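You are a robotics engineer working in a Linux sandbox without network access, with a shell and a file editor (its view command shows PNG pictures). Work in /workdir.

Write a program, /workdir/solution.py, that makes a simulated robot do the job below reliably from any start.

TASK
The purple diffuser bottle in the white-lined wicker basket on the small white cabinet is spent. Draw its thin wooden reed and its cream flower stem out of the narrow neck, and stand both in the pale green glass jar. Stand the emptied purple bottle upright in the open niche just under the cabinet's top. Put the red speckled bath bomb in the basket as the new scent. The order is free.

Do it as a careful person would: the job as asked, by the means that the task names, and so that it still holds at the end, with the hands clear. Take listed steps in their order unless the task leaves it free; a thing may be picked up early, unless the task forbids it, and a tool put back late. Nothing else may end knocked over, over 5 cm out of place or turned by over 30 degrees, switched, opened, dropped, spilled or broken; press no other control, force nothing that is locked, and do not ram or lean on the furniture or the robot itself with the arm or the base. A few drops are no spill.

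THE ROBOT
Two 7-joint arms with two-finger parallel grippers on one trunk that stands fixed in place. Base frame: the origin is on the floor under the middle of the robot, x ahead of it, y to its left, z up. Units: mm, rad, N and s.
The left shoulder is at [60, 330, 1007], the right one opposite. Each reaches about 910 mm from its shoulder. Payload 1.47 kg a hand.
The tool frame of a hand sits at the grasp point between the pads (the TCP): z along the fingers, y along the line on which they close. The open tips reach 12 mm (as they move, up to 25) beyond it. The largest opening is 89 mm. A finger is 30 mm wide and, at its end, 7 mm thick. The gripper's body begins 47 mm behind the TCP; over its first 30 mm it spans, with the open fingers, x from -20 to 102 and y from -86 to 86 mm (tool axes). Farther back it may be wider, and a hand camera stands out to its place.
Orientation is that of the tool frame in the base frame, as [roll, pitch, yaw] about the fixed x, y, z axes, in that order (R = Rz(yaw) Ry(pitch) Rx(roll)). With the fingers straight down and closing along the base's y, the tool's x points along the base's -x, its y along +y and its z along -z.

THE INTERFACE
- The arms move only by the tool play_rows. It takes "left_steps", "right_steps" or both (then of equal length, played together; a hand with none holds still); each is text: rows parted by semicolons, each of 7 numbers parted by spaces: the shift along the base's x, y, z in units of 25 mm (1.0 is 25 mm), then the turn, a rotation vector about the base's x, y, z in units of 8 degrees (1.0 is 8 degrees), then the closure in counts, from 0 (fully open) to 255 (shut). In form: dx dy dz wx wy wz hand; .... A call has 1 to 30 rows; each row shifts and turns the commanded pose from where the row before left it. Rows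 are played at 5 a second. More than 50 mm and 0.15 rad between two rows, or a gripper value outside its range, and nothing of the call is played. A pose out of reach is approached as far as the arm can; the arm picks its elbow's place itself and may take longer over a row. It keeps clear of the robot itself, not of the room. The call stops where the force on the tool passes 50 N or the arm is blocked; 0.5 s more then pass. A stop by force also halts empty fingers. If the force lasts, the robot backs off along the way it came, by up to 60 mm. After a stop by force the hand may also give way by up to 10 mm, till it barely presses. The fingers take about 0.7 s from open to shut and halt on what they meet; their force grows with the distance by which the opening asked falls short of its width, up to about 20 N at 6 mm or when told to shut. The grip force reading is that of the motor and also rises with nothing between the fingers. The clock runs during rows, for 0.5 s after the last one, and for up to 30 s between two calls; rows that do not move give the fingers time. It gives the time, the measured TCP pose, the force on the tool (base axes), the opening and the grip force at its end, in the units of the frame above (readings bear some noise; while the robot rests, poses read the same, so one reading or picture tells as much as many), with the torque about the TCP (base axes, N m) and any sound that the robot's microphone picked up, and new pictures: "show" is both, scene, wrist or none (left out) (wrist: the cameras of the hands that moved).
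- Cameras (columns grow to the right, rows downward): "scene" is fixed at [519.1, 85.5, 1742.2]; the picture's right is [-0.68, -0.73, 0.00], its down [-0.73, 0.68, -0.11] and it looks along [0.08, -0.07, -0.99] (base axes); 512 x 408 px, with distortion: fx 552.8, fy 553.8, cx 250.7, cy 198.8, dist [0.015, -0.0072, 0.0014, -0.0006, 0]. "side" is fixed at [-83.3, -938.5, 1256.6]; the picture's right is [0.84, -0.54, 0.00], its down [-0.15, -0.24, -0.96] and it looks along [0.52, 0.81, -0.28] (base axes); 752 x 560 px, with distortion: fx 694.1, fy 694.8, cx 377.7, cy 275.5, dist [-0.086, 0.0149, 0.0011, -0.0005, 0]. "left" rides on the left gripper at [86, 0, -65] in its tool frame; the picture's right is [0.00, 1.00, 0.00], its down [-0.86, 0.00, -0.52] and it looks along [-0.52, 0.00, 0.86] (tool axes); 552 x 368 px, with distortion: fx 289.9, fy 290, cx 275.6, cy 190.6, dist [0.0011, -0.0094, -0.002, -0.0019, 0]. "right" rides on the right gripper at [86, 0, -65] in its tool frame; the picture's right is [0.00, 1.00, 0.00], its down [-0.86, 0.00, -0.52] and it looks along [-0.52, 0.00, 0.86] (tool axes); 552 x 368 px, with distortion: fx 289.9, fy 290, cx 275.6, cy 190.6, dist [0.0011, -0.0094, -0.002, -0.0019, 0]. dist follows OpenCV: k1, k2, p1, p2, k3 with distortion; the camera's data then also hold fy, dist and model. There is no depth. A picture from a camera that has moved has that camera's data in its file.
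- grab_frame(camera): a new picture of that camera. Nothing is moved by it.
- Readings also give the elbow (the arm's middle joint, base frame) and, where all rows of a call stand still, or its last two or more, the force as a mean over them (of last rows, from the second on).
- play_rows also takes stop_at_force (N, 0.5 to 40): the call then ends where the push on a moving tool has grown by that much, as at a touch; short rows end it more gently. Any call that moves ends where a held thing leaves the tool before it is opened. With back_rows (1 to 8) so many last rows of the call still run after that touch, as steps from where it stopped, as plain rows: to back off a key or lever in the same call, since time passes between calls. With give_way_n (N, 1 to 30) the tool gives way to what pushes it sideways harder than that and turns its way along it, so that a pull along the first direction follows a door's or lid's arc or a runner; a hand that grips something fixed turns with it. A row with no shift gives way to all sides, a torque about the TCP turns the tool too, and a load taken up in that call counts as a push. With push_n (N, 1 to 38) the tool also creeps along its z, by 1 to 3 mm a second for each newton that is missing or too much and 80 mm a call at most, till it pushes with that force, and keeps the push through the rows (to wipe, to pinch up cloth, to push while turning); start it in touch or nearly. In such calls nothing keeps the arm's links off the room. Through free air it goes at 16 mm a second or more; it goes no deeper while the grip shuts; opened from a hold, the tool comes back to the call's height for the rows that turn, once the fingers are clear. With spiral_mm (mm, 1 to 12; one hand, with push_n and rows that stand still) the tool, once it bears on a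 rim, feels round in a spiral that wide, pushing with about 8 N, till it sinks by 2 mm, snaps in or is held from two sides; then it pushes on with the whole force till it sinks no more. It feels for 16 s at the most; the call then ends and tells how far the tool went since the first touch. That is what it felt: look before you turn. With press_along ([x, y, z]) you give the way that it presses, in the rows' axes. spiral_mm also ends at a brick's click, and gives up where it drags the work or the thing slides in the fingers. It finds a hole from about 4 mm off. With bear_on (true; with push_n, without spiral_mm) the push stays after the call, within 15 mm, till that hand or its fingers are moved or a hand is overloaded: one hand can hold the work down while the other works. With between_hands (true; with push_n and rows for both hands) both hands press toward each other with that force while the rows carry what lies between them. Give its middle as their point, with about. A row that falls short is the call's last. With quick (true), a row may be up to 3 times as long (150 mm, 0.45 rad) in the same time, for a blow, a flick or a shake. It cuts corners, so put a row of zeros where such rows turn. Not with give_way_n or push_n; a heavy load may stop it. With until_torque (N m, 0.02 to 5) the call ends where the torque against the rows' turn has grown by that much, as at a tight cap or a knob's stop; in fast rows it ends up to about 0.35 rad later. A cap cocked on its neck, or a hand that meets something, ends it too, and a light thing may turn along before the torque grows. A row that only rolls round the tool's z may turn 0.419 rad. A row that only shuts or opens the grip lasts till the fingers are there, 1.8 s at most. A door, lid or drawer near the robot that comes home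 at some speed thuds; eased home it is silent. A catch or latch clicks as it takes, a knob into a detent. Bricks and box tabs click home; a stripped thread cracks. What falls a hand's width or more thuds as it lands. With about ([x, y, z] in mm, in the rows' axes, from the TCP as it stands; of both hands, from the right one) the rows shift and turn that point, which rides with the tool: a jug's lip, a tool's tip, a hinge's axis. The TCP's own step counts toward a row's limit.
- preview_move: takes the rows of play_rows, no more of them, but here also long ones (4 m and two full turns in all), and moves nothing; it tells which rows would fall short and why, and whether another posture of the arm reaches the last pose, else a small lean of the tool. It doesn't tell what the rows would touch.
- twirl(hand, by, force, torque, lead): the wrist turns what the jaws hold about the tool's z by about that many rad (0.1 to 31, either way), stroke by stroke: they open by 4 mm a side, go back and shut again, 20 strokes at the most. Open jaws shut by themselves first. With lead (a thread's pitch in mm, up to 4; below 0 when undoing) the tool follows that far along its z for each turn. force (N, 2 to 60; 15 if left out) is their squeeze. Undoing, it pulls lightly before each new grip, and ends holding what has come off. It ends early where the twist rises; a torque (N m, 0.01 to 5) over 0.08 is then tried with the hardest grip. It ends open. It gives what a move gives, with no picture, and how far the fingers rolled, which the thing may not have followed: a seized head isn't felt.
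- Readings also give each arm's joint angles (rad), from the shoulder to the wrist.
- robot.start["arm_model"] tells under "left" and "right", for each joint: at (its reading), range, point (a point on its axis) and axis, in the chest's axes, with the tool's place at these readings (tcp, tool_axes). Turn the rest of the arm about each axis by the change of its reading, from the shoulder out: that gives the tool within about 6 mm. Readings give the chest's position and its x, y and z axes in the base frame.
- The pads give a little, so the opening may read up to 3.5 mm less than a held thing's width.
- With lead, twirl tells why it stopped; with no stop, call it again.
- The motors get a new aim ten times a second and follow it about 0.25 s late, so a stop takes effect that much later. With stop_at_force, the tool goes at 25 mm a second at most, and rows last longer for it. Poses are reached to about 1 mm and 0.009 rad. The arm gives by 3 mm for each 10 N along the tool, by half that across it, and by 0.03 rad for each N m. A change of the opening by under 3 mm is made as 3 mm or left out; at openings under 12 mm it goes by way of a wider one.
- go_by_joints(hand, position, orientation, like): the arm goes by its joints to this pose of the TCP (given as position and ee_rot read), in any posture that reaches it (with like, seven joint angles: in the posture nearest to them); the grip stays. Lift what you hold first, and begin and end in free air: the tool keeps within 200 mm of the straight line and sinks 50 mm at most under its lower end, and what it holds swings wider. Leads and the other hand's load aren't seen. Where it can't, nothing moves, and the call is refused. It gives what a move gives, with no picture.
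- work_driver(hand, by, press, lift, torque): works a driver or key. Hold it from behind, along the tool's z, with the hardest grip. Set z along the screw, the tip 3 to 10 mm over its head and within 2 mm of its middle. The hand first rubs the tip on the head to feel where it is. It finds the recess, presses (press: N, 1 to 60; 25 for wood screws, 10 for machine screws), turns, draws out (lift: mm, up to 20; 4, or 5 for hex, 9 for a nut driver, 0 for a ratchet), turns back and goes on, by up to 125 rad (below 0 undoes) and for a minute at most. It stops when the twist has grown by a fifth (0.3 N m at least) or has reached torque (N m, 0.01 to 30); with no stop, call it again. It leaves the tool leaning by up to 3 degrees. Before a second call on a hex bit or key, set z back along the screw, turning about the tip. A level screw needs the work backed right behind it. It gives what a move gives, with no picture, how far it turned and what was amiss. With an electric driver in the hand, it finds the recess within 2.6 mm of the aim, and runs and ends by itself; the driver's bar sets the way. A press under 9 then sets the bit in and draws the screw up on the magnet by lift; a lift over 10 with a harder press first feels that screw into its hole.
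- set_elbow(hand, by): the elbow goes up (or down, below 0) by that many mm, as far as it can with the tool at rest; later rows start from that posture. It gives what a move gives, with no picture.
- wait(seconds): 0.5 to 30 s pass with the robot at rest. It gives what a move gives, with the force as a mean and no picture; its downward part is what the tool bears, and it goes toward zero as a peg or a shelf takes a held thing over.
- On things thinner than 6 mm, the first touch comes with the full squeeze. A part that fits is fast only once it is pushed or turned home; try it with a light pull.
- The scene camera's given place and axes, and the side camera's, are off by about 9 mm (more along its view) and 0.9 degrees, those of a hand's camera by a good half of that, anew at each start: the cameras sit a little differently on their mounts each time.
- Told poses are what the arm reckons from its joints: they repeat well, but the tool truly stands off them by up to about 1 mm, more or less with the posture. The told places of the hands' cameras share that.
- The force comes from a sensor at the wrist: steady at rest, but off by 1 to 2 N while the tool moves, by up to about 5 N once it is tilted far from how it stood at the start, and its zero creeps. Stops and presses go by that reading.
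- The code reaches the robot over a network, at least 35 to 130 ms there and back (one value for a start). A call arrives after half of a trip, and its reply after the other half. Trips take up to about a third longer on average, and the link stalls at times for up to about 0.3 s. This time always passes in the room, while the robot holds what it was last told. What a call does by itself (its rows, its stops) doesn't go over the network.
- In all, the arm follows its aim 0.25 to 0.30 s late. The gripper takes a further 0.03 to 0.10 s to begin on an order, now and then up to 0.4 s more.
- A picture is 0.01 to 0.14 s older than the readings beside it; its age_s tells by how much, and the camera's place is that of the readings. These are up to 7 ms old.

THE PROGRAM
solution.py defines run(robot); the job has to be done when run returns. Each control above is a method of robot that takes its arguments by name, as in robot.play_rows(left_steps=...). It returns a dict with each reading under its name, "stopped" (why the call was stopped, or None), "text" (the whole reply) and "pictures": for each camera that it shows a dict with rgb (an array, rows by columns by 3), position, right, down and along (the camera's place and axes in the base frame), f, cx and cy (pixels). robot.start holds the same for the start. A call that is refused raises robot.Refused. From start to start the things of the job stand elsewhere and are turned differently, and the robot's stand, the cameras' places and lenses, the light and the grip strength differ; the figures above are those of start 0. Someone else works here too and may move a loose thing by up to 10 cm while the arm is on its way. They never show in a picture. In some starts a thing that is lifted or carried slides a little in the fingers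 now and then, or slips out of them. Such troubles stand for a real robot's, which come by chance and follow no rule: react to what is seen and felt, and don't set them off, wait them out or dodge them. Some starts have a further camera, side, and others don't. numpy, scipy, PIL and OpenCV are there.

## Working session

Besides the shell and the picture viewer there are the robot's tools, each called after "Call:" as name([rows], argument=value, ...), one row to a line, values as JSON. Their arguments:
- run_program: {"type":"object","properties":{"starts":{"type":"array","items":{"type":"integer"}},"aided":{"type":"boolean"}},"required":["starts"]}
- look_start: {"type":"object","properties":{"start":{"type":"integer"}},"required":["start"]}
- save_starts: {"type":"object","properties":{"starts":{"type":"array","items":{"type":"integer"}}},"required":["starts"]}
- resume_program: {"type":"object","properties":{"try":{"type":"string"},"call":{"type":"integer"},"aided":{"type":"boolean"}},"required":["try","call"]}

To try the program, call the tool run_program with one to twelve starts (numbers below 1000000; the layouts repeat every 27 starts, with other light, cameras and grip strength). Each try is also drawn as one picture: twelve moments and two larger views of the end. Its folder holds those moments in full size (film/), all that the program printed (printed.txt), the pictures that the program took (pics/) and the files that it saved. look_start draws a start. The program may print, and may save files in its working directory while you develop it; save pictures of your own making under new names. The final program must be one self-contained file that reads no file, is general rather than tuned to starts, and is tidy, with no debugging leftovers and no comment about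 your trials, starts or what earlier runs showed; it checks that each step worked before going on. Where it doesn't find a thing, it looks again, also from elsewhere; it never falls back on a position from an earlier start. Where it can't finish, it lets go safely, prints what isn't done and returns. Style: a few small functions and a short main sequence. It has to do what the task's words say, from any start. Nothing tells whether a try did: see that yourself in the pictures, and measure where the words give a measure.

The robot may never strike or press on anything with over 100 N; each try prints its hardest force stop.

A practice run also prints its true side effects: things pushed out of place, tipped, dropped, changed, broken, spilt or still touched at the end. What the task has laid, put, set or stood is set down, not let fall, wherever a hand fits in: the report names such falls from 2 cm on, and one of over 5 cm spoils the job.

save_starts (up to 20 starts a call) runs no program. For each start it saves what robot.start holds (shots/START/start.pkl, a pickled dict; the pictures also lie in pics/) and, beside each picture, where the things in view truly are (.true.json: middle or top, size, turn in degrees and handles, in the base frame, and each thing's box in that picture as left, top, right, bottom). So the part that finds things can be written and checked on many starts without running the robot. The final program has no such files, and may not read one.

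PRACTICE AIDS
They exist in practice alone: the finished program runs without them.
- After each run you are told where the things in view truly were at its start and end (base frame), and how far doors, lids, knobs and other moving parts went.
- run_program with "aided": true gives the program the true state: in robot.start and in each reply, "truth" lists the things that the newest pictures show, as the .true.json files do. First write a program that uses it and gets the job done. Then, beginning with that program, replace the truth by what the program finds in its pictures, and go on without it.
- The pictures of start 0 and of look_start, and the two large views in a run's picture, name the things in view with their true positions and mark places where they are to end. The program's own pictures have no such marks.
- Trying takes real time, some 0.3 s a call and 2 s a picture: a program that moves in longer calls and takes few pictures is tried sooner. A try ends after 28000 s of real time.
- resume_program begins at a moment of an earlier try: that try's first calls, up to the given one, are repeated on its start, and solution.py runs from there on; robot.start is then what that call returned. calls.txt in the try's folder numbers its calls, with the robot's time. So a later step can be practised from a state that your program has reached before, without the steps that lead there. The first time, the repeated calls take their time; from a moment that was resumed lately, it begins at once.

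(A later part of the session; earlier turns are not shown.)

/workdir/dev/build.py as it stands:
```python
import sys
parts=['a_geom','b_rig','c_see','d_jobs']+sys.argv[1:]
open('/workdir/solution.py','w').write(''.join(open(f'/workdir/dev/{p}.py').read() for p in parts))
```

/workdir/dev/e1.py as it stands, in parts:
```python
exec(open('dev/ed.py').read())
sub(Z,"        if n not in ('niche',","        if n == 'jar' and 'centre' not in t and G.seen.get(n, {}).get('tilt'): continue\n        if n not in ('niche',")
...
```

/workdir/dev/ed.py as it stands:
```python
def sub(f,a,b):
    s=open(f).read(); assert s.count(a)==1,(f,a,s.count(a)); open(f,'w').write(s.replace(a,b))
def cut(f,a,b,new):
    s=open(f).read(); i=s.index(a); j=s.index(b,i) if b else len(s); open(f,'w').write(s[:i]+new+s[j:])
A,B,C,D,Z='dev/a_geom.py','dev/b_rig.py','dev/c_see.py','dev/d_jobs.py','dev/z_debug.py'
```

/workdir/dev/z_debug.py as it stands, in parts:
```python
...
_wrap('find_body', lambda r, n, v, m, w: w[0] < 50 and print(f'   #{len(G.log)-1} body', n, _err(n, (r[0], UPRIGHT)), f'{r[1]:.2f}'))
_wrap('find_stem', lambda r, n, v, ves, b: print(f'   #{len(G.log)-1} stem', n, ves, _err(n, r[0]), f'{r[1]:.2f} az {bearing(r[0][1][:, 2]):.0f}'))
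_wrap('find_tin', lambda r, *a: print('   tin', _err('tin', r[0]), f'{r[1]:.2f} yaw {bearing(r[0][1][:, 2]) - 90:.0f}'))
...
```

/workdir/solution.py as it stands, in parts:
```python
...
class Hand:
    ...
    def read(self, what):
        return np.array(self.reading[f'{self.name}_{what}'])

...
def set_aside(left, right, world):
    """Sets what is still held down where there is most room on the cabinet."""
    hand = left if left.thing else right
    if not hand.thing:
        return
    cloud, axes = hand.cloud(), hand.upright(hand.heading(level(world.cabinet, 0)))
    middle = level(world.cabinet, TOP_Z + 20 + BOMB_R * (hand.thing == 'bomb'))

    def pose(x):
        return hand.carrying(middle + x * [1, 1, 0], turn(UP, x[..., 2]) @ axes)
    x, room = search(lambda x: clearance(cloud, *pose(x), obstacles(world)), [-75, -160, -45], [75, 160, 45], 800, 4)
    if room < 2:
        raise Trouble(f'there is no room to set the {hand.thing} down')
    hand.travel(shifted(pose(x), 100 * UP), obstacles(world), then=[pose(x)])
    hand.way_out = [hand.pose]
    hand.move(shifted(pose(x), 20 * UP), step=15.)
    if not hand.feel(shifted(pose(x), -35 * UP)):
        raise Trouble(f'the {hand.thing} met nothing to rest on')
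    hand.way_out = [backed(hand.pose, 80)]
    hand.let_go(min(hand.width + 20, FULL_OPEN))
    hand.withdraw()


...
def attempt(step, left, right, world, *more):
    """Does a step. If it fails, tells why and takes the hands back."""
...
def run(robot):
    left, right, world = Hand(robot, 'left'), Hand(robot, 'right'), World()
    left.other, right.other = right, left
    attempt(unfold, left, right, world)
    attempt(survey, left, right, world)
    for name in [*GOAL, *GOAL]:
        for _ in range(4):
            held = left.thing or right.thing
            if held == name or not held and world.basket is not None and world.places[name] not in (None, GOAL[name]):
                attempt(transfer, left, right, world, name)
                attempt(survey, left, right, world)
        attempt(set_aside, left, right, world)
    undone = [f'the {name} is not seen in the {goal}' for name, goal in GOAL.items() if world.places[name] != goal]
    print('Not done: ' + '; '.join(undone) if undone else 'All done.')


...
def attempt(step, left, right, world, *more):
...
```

Call:
run_program(starts=[42,69,48,46,33,57,34,38,47,49], aided=true)

```text
start 42: the program ran to its end; ended at 78 s after 55 calls; force stops 0; side effects: none; picture: runs/012_start42/film.png
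truly, at the start (base frame, mm): diffuser reed middle [629.0, 67.0, 908.0], turned 25.0 degrees; cutting jar top [527.0, -52.0, 786.0], turned 23.0 degrees; diffuser flower middle [621.0, 64.0, 889.0], turned -20.0 degrees; reed diffuser bottle middle [625.0, 75.0, 841.0], turned -20.0 degrees; bath bomb middle [640.0, -70.0, 810.0], turned 0.0 degrees; wicker basket top [585.0, 115.0, 787.0], turned 0.0 degrees; cutting jar middle [527.0, -52.0, 820.0], turned 23.0 degrees; patterned tin middle [575.0, 130.0, 829.0], turned -12.0 degrees; toothbrush middle [665.0, -281.0, 900.0], turned -59.0 degrees; tongue cleaner middle [677.0, -270.0, 913.0], turned 1.0 degrees; toothbrush middle [657.0, -319.0, 899.0], turned -23.0 degrees; wicker basket middle [585.0, 115.0, 826.0], turned 3.0 degrees; toothbrush middle [675.0, -319.0, 898.0], turned 29.0 degrees; toothbrush holder middle [652.0, -295.0, 849.0], turned 0.0 degrees; basin tap lever middle [600.0, -448.0, 921.0], turned to -0.0 degrees (shut 0.0, open 25.0)
truly, at the end (base frame, mm): diffuser reed middle [632.0, 83.0, 908.0], turned 24.0 degrees; cutting jar top [527.0, -52.0, 786.0], turned 23.0 degrees; diffuser flower middle [505.0, -73.0, 865.0], turned -64.0 degrees; reed diffuser bottle middle [625.0, 75.0, 841.0], turned -20.0 degrees; bath bomb middle [640.0, -70.0, 810.0], turned 0.0 degrees; wicker basket top [585.0, 115.0, 787.0], turned 0.0 degrees; cutting jar middle [527.0, -52.0, 820.0], turned 23.0 degrees; toothbrush middle [665.0, -281.0, 900.0], turned -59.0 degrees; patterned tin middle [575.0, 130.0, 829.0], turned -12.0 degrees; tongue cleaner middle [677.0, -270.0, 913.0], turned 1.0 degrees; toothbrush middle [657.0, -319.0, 899.0], turned -23.0 degrees; toothbrush middle [675.0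, -319.0, 898.0], turned 29.0 degrees; wicker basket middle [585.0, 115.0, 826.0], turned 3.0 degrees; toothbrush holder middle [652.0, -295.0, 849.0], turned 0.0 degrees; basin tap lever middle [600.0, -448.0, 921.0], turned to -0.0 degrees (shut 0.0, open 25.0); empty toothpaste tube middle [672.0, -375.0, 875.0], turned -90.0 degrees
truly, parts that move: basin tap lever turns from 0 (shut) to 25 (open) degrees: -0 at the start, -0 to -0 on the way, -0 at the end; tap head turns from -40 (shut) to 40 (open) degrees: -0 at the start, -0 to -0 on the way, -0 at the end; soap pump slides from 0 (shut) to 11 (open) mm: -0 at the start, -0 to -0 on the way, -0 at the end

start 69: the program ran to its end; ended at 81 s after 57 calls; force stops 0; side effects: none; picture: runs/012_start69/film.png
truly, at the start (base frame, mm): diffuser reed middle [629.0, 67.0, 908.0], turned 25.0 degrees; cutting jar top [527.0, -52.0, 786.0], turned 23.0 degrees; diffuser flower middle [621.0, 64.0, 889.0], turned -20.0 degrees; reed diffuser bottle middle [625.0, 75.0, 841.0], turned -20.0 degrees; side cabinet niche top [590.0, 95.0, 560.0], turned -90.0 degrees; bath bomb middle [640.0, -70.0, 810.0], turned 0.0 degrees; wicker basket top [585.0, 115.0, 787.0], turned 0.0 degrees; patterned tin middle [575.0, 130.0, 829.0], turned -12.0 degrees; cutting jar middle [527.0, -52.0, 820.0], turned 23.0 degrees; wicker basket middle [585.0, 115.0, 826.0], turned 3.0 degrees; toothbrush middle [665.0, -281.0, 900.0], turned -59.0 degrees; tongue cleaner middle [677.0, -270.0, 913.0], turned 1.0 degrees; toothbrush middle [657.0, -319.0, 899.0], turned -23.0 degrees; toothbrush middle [675.0, -319.0, 898.0], turned 29.0 degrees; toothbrush holder middle [652.0, -295.0, 849.0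], turned 0.0 degrees; basin tap lever middle [600.0, -448.0, 921.0], turned to -0.0 degrees (shut 0.0, open 25.0)
truly, at the end (base frame, mm): diffuser reed middle [633.0, 82.0, 908.0], turned 24.0 degrees; cutting jar top [527.0, -52.0, 786.0], turned 23.0 degrees; diffuser flower middle [503.0, -71.0, 865.0], turned -57.0 degrees; reed diffuser bottle middle [625.0, 75.0, 841.0], turned -20.0 degrees; side cabinet niche top [590.0, 95.0, 560.0], turned -90.0 degrees; bath bomb middle [640.0, -70.0, 810.0], turned 0.0 degrees; wicker basket top [585.0, 115.0, 787.0], turned 0.0 degrees; cutting jar middle [527.0, -52.0, 820.0], turned 23.0 degrees; toothbrush middle [665.0, -281.0, 900.0], turned -59.0 degrees; patterned tin middle [575.0, 130.0, 829.0], turned -12.0 degrees; tongue cleaner middle [677.0, -270.0, 913.0], turned 1.0 degrees; toothbrush middle [657.0, -319.0, 899.0], turned -23.0 degrees; toothbrush middle [675.0, -319.0, 898.0], turned 29.0 degrees; wicker basket middle [585.0, 115.0, 826.0], turned 3.0 degrees; toothbrush holder middle [652.0, -295.0, 849.0], turned 0.0 degrees; basin tap lever middle [600.0, -448.0, 921.0], turned to -0.0 degrees (shut 0.0, open 25.0)
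truly, parts that move: basin tap lever turns from 0 (shut) to 25 (open) degrees: -0 at the start, -0 to -0 on the way, -0 at the end; tap head turns from -40 (shut) to 40 (open) degrees: -0 at the start, -0 to -0 on the way, -0 at the end; soap pump slides from 0 (shut) to 11 (open) mm: -0 at the start, -0 to -0 on the way, -0 at the end

start 48: the program ran to its end; ended at 58 s after 41 calls; force stops 0; side effects: none; picture: runs/012_start48/film.png
truly, at the start (base frame, mm): diffuser reed middle [779.0, 66.0, 908.0], turned 25.0 degrees; cutting jar top [668.0, -79.0, 786.0], turned 0.0 degrees; diffuser flower middle [771.0, 63.0, 889.0], turned -20.0 degrees; reed diffuser bottle middle [775.0, 74.0, 841.0], turned -20.0 degrees; side cabinet niche top [740.0, -5.0, 560.0], turned -90.0 degrees; bath bomb middle [771.0, -165.0, 810.0], turned 51.0 degrees; wicker basket top [735.0, 114.0, 787.0], turned 0.0 degrees; cutting jar middle [668.0, -79.0, 820.0], turned 0.0 degrees
truly, at the end (base frame, mm): diffuser reed middle [783.0, 81.0, 908.0], turned 24.0 degrees; cutting jar top [668.0, -79.0, 786.0], turned 0.0 degrees; diffuser flower middle [637.0, -81.0, 865.0], turned -61.0 degrees; reed diffuser bottle middle [775.0, 74.0, 841.0], turned -20.0 degrees; side cabinet niche top [740.0, -5.0, 560.0], turned -90.0 degrees; bath bomb middle [771.0, -165.0, 810.0], turned 51.0 degrees; wicker basket top [735.0, 114.0, 787.0], turned 0.0 degrees; patterned tin middle [725.0, 129.0, 829.0], turned -12.0 degrees; wicker basket middle [735.0, 114.0, 826.0], turned 3.0 degrees; cutting jar middle [668.0, -79.0, 820.0], turned 0.0 degrees; toothbrush middle [815.0, -381.0, 900.0], turned -59.0 degrees; tongue cleaner middle [827.0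, -370.0, 913.0], turned 1.0 degrees; toothbrush middle [807.0, -419.0, 899.0], turned -23.0 degrees; toothbrush middle [825.0, -419.0, 898.0], turned 29.0 degrees; toothbrush holder middle [802.0, -395.0, 849.0], turned 0.0 degrees; basin tap lever middle [750.0, -548.0, 921.0], turned to -0.0 degrees (shut 0.0, open 25.0)
truly, parts that move: basin tap lever turns from 0 (shut) to 25 (open) degrees: -0 at the start, -0 to -0 on the way, -0 at the end

start 46: the program ran to its end; ended at 59 s after 45 calls; force stops 0; side effects: none; picture: runs/012_start46/film.png
truly, at the start (base frame, mm): diffuser reed middle [779.0, 78.0, 908.0], turned 25.0 degrees; cutting jar top [666.0, -40.0, 786.0], turned 87.0 degrees; diffuser flower middle [771.0, 75.0, 889.0], turned -20.0 degrees; reed diffuser bottle middle [775.0, 86.0, 841.0], turned -20.0 degrees; side cabinet niche top [740.0, 45.0, 560.0], turned -90.0 degrees; bath bomb middle [751.0, -32.0, 810.0], turned 73.0 degrees; wicker basket top [735.0, 126.0, 787.0], turned 0.0 degrees; cutting jar middle [666.0, -40.0, 820.0], turned 87.0 degrees
truly, at the end (base frame, mm): diffuser reed middle [778.0, 98.0, 907.0], turned 24.0 degrees; cutting jar top [666.0, -40.0, 786.0], turned 87.0 degrees; diffuser flower middle [639.0, -55.0, 866.0], turned -58.0 degrees; reed diffuser bottle middle [775.0, 86.0, 841.0], turned -20.0 degrees; side cabinet niche top [740.0, 45.0, 560.0], turned -90.0 degrees; bath bomb middle [751.0, -32.0, 810.0], turned 73.0 degrees; wicker basket top [735.0, 126.0, 787.0], turned 0.0 degrees; patterned tin middle [725.0, 141.0, 829.0], turned -12.0 degrees; cutting jar middle [666.0, -40.0, 820.0], turned 87.0 degrees; wicker basket middle [735.0, 126.0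, 826.0], turned 3.0 degrees; toothbrush middle [815.0, -331.0, 900.0], turned -59.0 degrees; tongue cleaner middle [827.0, -320.0, 913.0], turned 1.0 degrees; toothbrush middle [807.0, -369.0, 899.0], turned -23.0 degrees; toothbrush middle [825.0, -369.0, 898.0], turned 29.0 degrees; toothbrush holder middle [802.0, -345.0, 849.0], turned 0.0 degrees; basin tap lever middle [750.0, -498.0, 921.0], turned to -0.0 degrees (shut 0.0, open 25.0)
truly, parts that move: basin tap lever turns from 0 (shut) to 25 (open) degrees: -0 at the start, -0 to -0 on the way, -0 at the end

start 33: the program ran to its end; ended at 69 s after 49 calls; force stops 0; side effects: none; picture: runs/012_start33/film.png
truly, at the start (base frame, mm): diffuser reed middle [779.0, 88.0, 908.0], turned 25.0 degrees; cutting jar top [702.0, -37.0, 786.0], turned -134.0 degrees; diffuser flower middle [771.0, 85.0, 889.0], turned -20.0 degrees; reed diffuser bottle middle [775.0, 96.0, 841.0], turned -20.0 degrees; side cabinet niche top [740.0, 45.0, 560.0], turned -90.0 degrees; bath bomb middle [809.0, -117.0, 810.0], turned 62.0 degrees; wicker basket top [735.0, 136.0, 787.0], turned 0.0 degrees
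truly, at the end (base frame, mm): diffuser reed middle [778.0, 108.0, 907.0], turned 23.0 degrees; cutting jar top [702.0, -37.0, 786.0], turned -134.0 degrees; diffuser flower middle [675.0, -25.0, 865.0], turned -66.0 degrees; reed diffuser bottle middle [775.0, 96.0, 841.0], turned -20.0 degrees; side cabinet niche top [740.0, 45.0, 560.0], turned -90.0 degrees; bath bomb middle [809.0, -117.0, 810.0], turned 62.0 degrees; wicker basket top [735.0, 136.0, 787.0], turned 0.0 degrees; patterned tin middle [725.0, 151.0, 829.0], turned -12.0 degrees; wicker basket middle [735.0, 136.0, 826.0], turned 3.0 degrees; toothbrush middle [815.0, -331.0, 900.0], turned -59.0 degrees; cutting jar middle [702.0, -37.0, 820.0], turned -134.0 degrees; tongue cleaner middle [827.0, -320.0, 913.0], turned 1.0 degrees; toothbrush middle [807.0, -369.0, 899.0], turned -23.0 degrees; toothbrush middle [825.0, -369.0, 898.0], turned 29.0 degrees; toothbrush holder middle [802.0, -345.0, 849.0], turned 0.0 degrees; basin tap lever middle [750.0, -498.0, 921.0], turned to -0.0 degrees (shut 0.0, open 25.0)
truly, parts that move: basin tap lever turns from 0 (shut) to 25 (open) degrees: -0 at the start, -0 to -0 on the way, -0 at the end; tap head turns from -40 (shut) to 40 (open) degrees: -0 at the start, -0 to -0 on the way, -0 at the end

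start 57: the program ran to its end; ended at 60 s after 46 calls; force stops 0; side effects: none; picture: runs/012_start57/film.png
truly, at the start (base frame, mm): diffuser reed middle [829.0, 77.0, 908.0], turned 25.0 degrees; cutting jar top [720.0, -25.0, 786.0], turned -6.0 degrees; diffuser flower middle [821.0, 74.0, 889.0], turned -20.0 degrees; reed diffuser bottle middle [825.0, 85.0, 841.0], turned -20.0 degrees; side cabinet niche top [790.0, 45.0, 560.0], turned -90.0 degrees; bath bomb middle [821.0, -101.0, 810.0], turned -89.0 degrees; wicker basket top [785.0, 125.0, 787.0], turned 0.0 degrees
truly, at the end (base frame, mm): diffuser reed middle [829.0, 99.0, 905.0], turned 16.0 degrees; cutting jar top [720.0, -25.0, 786.0], turned -6.0 degrees; diffuser flower middle [691.0, -31.0, 866.0], turned -45.0 degrees; reed diffuser bottle middle [825.0, 85.0, 841.0], turned -20.0 degrees; side cabinet niche top [790.0, 45.0, 560.0], turned -90.0 degrees; bath bomb middle [821.0, -101.0, 810.0], turned -89.0 degrees; wicker basket top [785.0, 125.0, 787.0], turned 0.0 degrees; patterned tin middle [775.0, 140.0, 829.0], turned -12.0 degrees; cutting jar middle [720.0, -25.0, 820.0], turned -6.0 degrees; wicker basket middle [785.0, 125.0, 826.0], turned 3.0 degrees; toothbrush middle [865.0, -331.0, 900.0], turned -59.0 degrees; toothbrush middle [857.0, -369.0, 899.0], turned -23.0 degrees; tongue cleaner middle [877.0, -320.0, 913.0], turned 1.0 degrees; toothbrush middle [875.0, -369.0, 898.0], turned 29.0 degrees; toothbrush holder middle [852.0, -345.0, 849.0], turned 0.0 degrees; basin tap lever middle [800.0, -498.0, 921.0], turned to -0.0 degrees (shut 0.0, open 25.0)
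truly, parts that move: basin tap lever turns from 0 (shut) to 25 (open) degrees: -0 at the start, -0 to -0 on the way, -0 at the end

start 34: the program ran to its end; ended at 60 s after 44 calls; force stops 0; side effects: none; picture: runs/012_start34/film.png
truly, at the start (base frame, mm): diffuser reed middle [729.0, 18.0, 908.0], turned 25.0 degrees; cutting jar top [654.0, -100.0, 786.0], turned 76.0 degrees; diffuser flower middle [721.0, 15.0, 889.0], turned -20.0 degrees; reed diffuser bottle middle [725.0, 26.0, 841.0], turned -20.0 degrees; side cabinet niche top [690.0, 45.0, 560.0], turned -90.0 degrees; bath bomb middle [752.0, -91.0, 810.0], turned -165.0 degrees
truly, at the end (base frame, mm): diffuser reed middle [732.0, 34.0, 908.0], turned 24.0 degrees; cutting jar top [654.0, -100.0, 786.0], turned 76.0 degrees; diffuser flower middle [624.0, -100.0, 866.0], turned -50.0 degrees; reed diffuser bottle middle [725.0, 26.0, 841.0], turned -20.0 degrees; side cabinet niche top [690.0, 45.0, 560.0], turned -90.0 degrees; bath bomb middle [752.0, -91.0, 810.0], turned -165.0 degrees; wicker basket top [685.0, 66.0, 787.0], turned 0.0 degrees; cutting jar middle [654.0, -100.0, 820.0], turned 76.0 degrees; patterned tin middle [675.0, 81.0, 829.0], turned -12.0 degrees; toothbrush middle [765.0, -331.0, 900.0], turned -59.0 degrees; toothbrush middle [757.0, -369.0, 899.0], turned -23.0 degrees; tongue cleaner middle [777.0, -320.0, 913.0], turned 1.0 degrees; wicker basket middle [685.0, 66.0, 826.0], turned 3.0 degrees; toothbrush middle [775.0, -369.0, 898.0], turned 29.0 degrees; toothbrush holder middle [752.0, -345.0, 849.0], turned 0.0 degrees; basin tap lever middle [700.0, -498.0, 921.0], turned to -0.0 degrees (shut 0.0, open 25.0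)
truly, parts that move: basin tap lever turns from 0 (shut) to 25 (open) degrees: -0 at the start, -0 to -0 on the way, -0 at the end; tap head turns from -40 (shut) to 40 (open) degrees: -0 at the start, -0 to -0 on the way, -0 at the end

start 38: the program ran to its end; ended at 62 s after 46 calls; force stops 0; side effects: none; picture: runs/012_start38/film.png
truly, at the start (base frame, mm): diffuser reed middle [729.0, -32.0, 908.0], turned 25.0 degrees; cutting jar top [662.0, -172.0, 786.0], turned 179.0 degrees; diffuser flower middle [721.0, -35.0, 889.0], turned -20.0 degrees; reed diffuser bottle middle [725.0, -24.0, 841.0], turned -20.0 degrees; side cabinet niche top [690.0, -5.0, 560.0], turned -90.0 degrees; bath bomb middle [740.0, -169.0, 810.0], turned 0.0 degrees; patterned tin middle [675.0, 31.0, 829.0], turned -12.0 degrees; cutting jar middle [662.0, -172.0, 820.0], turned 179.0 degrees; wicker basket middle [685.0, 16.0, 826.0], turned 3.0 degrees
truly, at the end (base frame, mm): diffuser reed middle [731.0, -15.0, 908.0], turned 23.0 degrees; cutting jar top [662.0, -172.0, 786.0], turned 179.0 degrees; diffuser flower middle [634.0, -160.0, 865.0], turned -87.0 degrees; reed diffuser bottle middle [725.0, -24.0, 841.0], turned -20.0 degrees; side cabinet niche top [690.0, -5.0, 560.0], turned -90.0 degrees; bath bomb middle [740.0, -169.0, 810.0], turned 0.0 degrees; wicker basket top [685.0, 16.0, 787.0], turned 0.0 degrees; cutting jar middle [662.0, -172.0, 820.0], turned 179.0 degrees; patterned tin middle [675.0, 31.0, 829.0], turned -12.0 degrees; toothbrush middle [765.0, -381.0, 900.0], turned -59.0 degrees; tongue cleaner middle [777.0, -370.0, 913.0], turned 1.0 degrees; toothbrush middle [757.0, -419.0, 899.0],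 turned -23.0 degrees; wicker basket middle [685.0, 16.0, 826.0], turned 3.0 degrees; toothbrush middle [775.0, -419.0, 898.0], turned 29.0 degrees; toothbrush holder middle [752.0, -395.0, 849.0], turned 0.0 degrees; basin tap lever middle [700.0, -548.0, 921.0], turned to -0.0 degrees (shut 0.0, open 25.0)
truly, parts that move: basin tap lever turns from 0 (shut) to 25 (open) degrees: -0 at the start, -0 to -0 on the way, -0 at the end; tap head turns from -40 (shut) to 40 (open) degrees: -0 at the start, -0 to -0 on the way, -0 at the end

start 47: the program ran to its end; ended at 54 s after 43 calls; force stops 0; side effects: none; picture: runs/012_start47/film.png
truly, at the start (base frame, mm): diffuser reed middle [779.0, 76.0, 908.0], turned 25.0 degrees; cutting jar top [698.0, -48.0, 786.0], turned -97.0 degrees; diffuser flower middle [771.0, 73.0, 889.0], turned -20.0 degrees; reed diffuser bottle middle [775.0, 84.0, 841.0], turned -20.0 degrees; side cabinet niche top [740.0, 45.0, 560.0], turned -90.0 degrees; bath bomb middle [782.0, -37.0, 810.0], turned -97.0 degrees; cutting jar middle [698.0, -48.0, 820.0], turned -97.0 degrees
truly, at the end (base frame, mm): diffuser reed middle [783.0, 91.0, 908.0], turned 24.0 degrees; cutting jar top [698.0, -48.0, 786.0], turned -96.0 degrees; diffuser flower middle [672.0, -65.0, 865.0], turned -53.0 degrees; reed diffuser bottle middle [775.0, 84.0, 841.0], turned -20.0 degrees; bath bomb middle [782.0, -37.0, 810.0], turned -97.0 degrees; wicker basket top [735.0, 124.0, 787.0], turned 0.0 degrees; patterned tin middle [725.0, 139.0, 829.0], turned -12.0 degrees; wicker basket middle [735.0, 124.0, 826.0], turned 3.0 degrees; cutting jar middle [698.0, -48.0, 820.0], turned -96.0 degrees;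 toothbrush middle [815.0, -331.0, 900.0], turned -59.0 degrees; toothbrush middle [807.0, -369.0, 899.0], turned -23.0 degrees; tongue cleaner middle [827.0, -320.0, 913.0], turned 1.0 degrees; toothbrush middle [825.0, -369.0, 898.0], turned 29.0 degrees; toothbrush holder middle [802.0, -345.0, 849.0], turned 0.0 degrees; basin tap lever middle [750.0, -498.0, 921.0], turned to -0.0 degrees (shut 0.0, open 25.0)
truly, parts that move: basin tap lever turns from 0 (shut) to 25 (open) degrees: -0 at the start, -0 to -0 on the way, -0 at the end; tap head turns from -40 (shut) to 40 (open) degrees: -0 at the start, -0 to -0 on the way, -0 at the end

start 49: the program ran to its end; ended at 62 s after 46 calls; force stops 0; side effects: none; picture: runs/012_start49/film.png
truly, at the start (base frame, mm): diffuser reed middle [729.0, 133.0, 908.0], turned 25.0 degrees; cutting jar top [614.0, 26.0, 786.0], turned -8.0 degrees; diffuser flower middle [721.0, 130.0, 889.0], turned -20.0 degrees; reed diffuser bottle middle [725.0, 141.0, 841.0], turned -20.0 degrees; side cabinet niche top [690.0, 95.0, 560.0], turned -90.0 degrees; bath bomb middle [758.0, -14.0, 810.0], turned -100.0 degrees; wicker basket top [685.0, 181.0, 787.0], turned 0.0 degrees; cutting jar middle [614.0, 26.0, 820.0], turned -8.0 degrees
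truly, at the end (base frame, mm): diffuser reed middle [729.0, 155.0, 905.0], turned 16.0 degrees; cutting jar top [614.0, 26.0, 786.0], turned -8.0 degrees; diffuser flower middle [593.0, 43.0, 868.0], turned -14.0 degrees; reed diffuser bottle middle [725.0, 141.0, 841.0], turned -21.0 degrees; bath bomb middle [758.0, -14.0, 810.0], turned -100.0 degrees; wicker basket top [685.0, 181.0, 787.0], turned 0.0 degrees; patterned tin middle [675.0, 196.0, 829.0], turned -12.0 degrees; cutting jar middle [614.0, 26.0, 820.0], turned -8.0 degrees; wicker basket middle [685.0, 181.0, 826.0], turned 3.0 degrees; toothbrush middle [765.0, -281.0, 900.0], turned -59.0 degrees; toothbrush middle [757.0, -319.0, 899.0], turned -23.0 degrees; tongue cleaner middle [777.0, -270.0, 913.0], turned 1.0 degrees; toothbrush middle [775.0, -319.0, 898.0], turned 29.0 degrees; toothbrush holder middle [752.0, -295.0, 849.0], turned 0.0 degrees; basin tap lever middle [700.0, -448.0, 921.0], turned to -0.0 degrees (shut 0.0, open 25.0)
truly, parts that move: basin tap lever turns from 0 (shut) to 25 (open) degrees: -0 at the start, -0 to -0 on the way, -0 at the end; tap head turns from -40 (shut) to 40 (open) degrees: -0 at the start, -0 to -0 on the way, -0 at the end
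```

```bash
cd /workdir; tail -12 runs/012_start46/trace.txt | cut -c1-200; grep -c "takes 5 positional" runs/012_*/trace.txt; sed -i 's/lambda r, n, v, ves, b: print/lambda r, n, v, ves, *b: print/' dev/z_debug.py; python3 dev/build.py z_debug; grep -E '!!' runs/012_*/trace.txt | grep -v FAIL | cut -c1-200
```

```text
    ~~~~~~~~~~~~~~~~^^^^^^^^^^^^^^^^^^^^^^^^^^^^^^^^^^^
  File "solution.py", line 801, in locate_all
    self.locate_stem('flower', views)
    ~~~~~~~~~~~~~~~~^^^^^^^^^^^^^^^^^
  File "solution.py", line 767, in locate_stem
    pose, fit = find_stem(name, views, 'jar', self['jar'], known)
                ~~~~~~~~~^^^^^^^^^^^^^^^^^^^^^^^^^^^^^^^^^^^^^^^^
  File "solution.py", line 1226, in g
    r = f(*a, **k); after(r, *a); return r
                    ~~~~~^^^^^^^
TypeError: <lambda>() takes 5 positional arguments but 6 were given

runs/012_start33/trace.txt:1
runs/012_start34/trace.txt:1
runs/012_start38/trace.txt:1
runs/012_start42/trace.txt:1
runs/012_start46/trace.txt:1
runs/012_start47/trace.txt:1
runs/012_start48/trace.txt:1
runs/012_start49/trace.txt:1
runs/012_start57/trace.txt:1
runs/012_start69/trace.txt:1
runs/012_start33/trace.txt:t61 !! swing off left [ 40. -41.   4.  10.  -0.  44. -40.] [ 0.  0. -0.]
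runs/012_start33/trace.txt:t62 !! swing off left [ 39. -31.   6.  -2. -31.  43.   9.] [0. 0. 0.]
runs/012_start38/trace.txt:t41 !! put_flower: flower slid [-36.  -1.  61.]->[-40.  -1.  62.] at [ 656. -168. 1000.] tilt 4
```

```bash
cd /workdir; python3 - <<'E'
exec(open('dev/ed.py').read())
sub(D,"""        attempt(set_aside, left, right, world)
""","""        if left.thing or right.thing:
            attempt(set_aside, left, right, world)
            attempt(survey, left, right, world)
""")
sub(D,"""    hand = left if left.thing else right
    if not hand.thing:
        return
""","""    hand = left if left.thing else right
""")
E
python3 dev/build.py z_debug; python3 -c "import ast;ast.parse(open('solution.py').read())"
```

```text
(no output)
```

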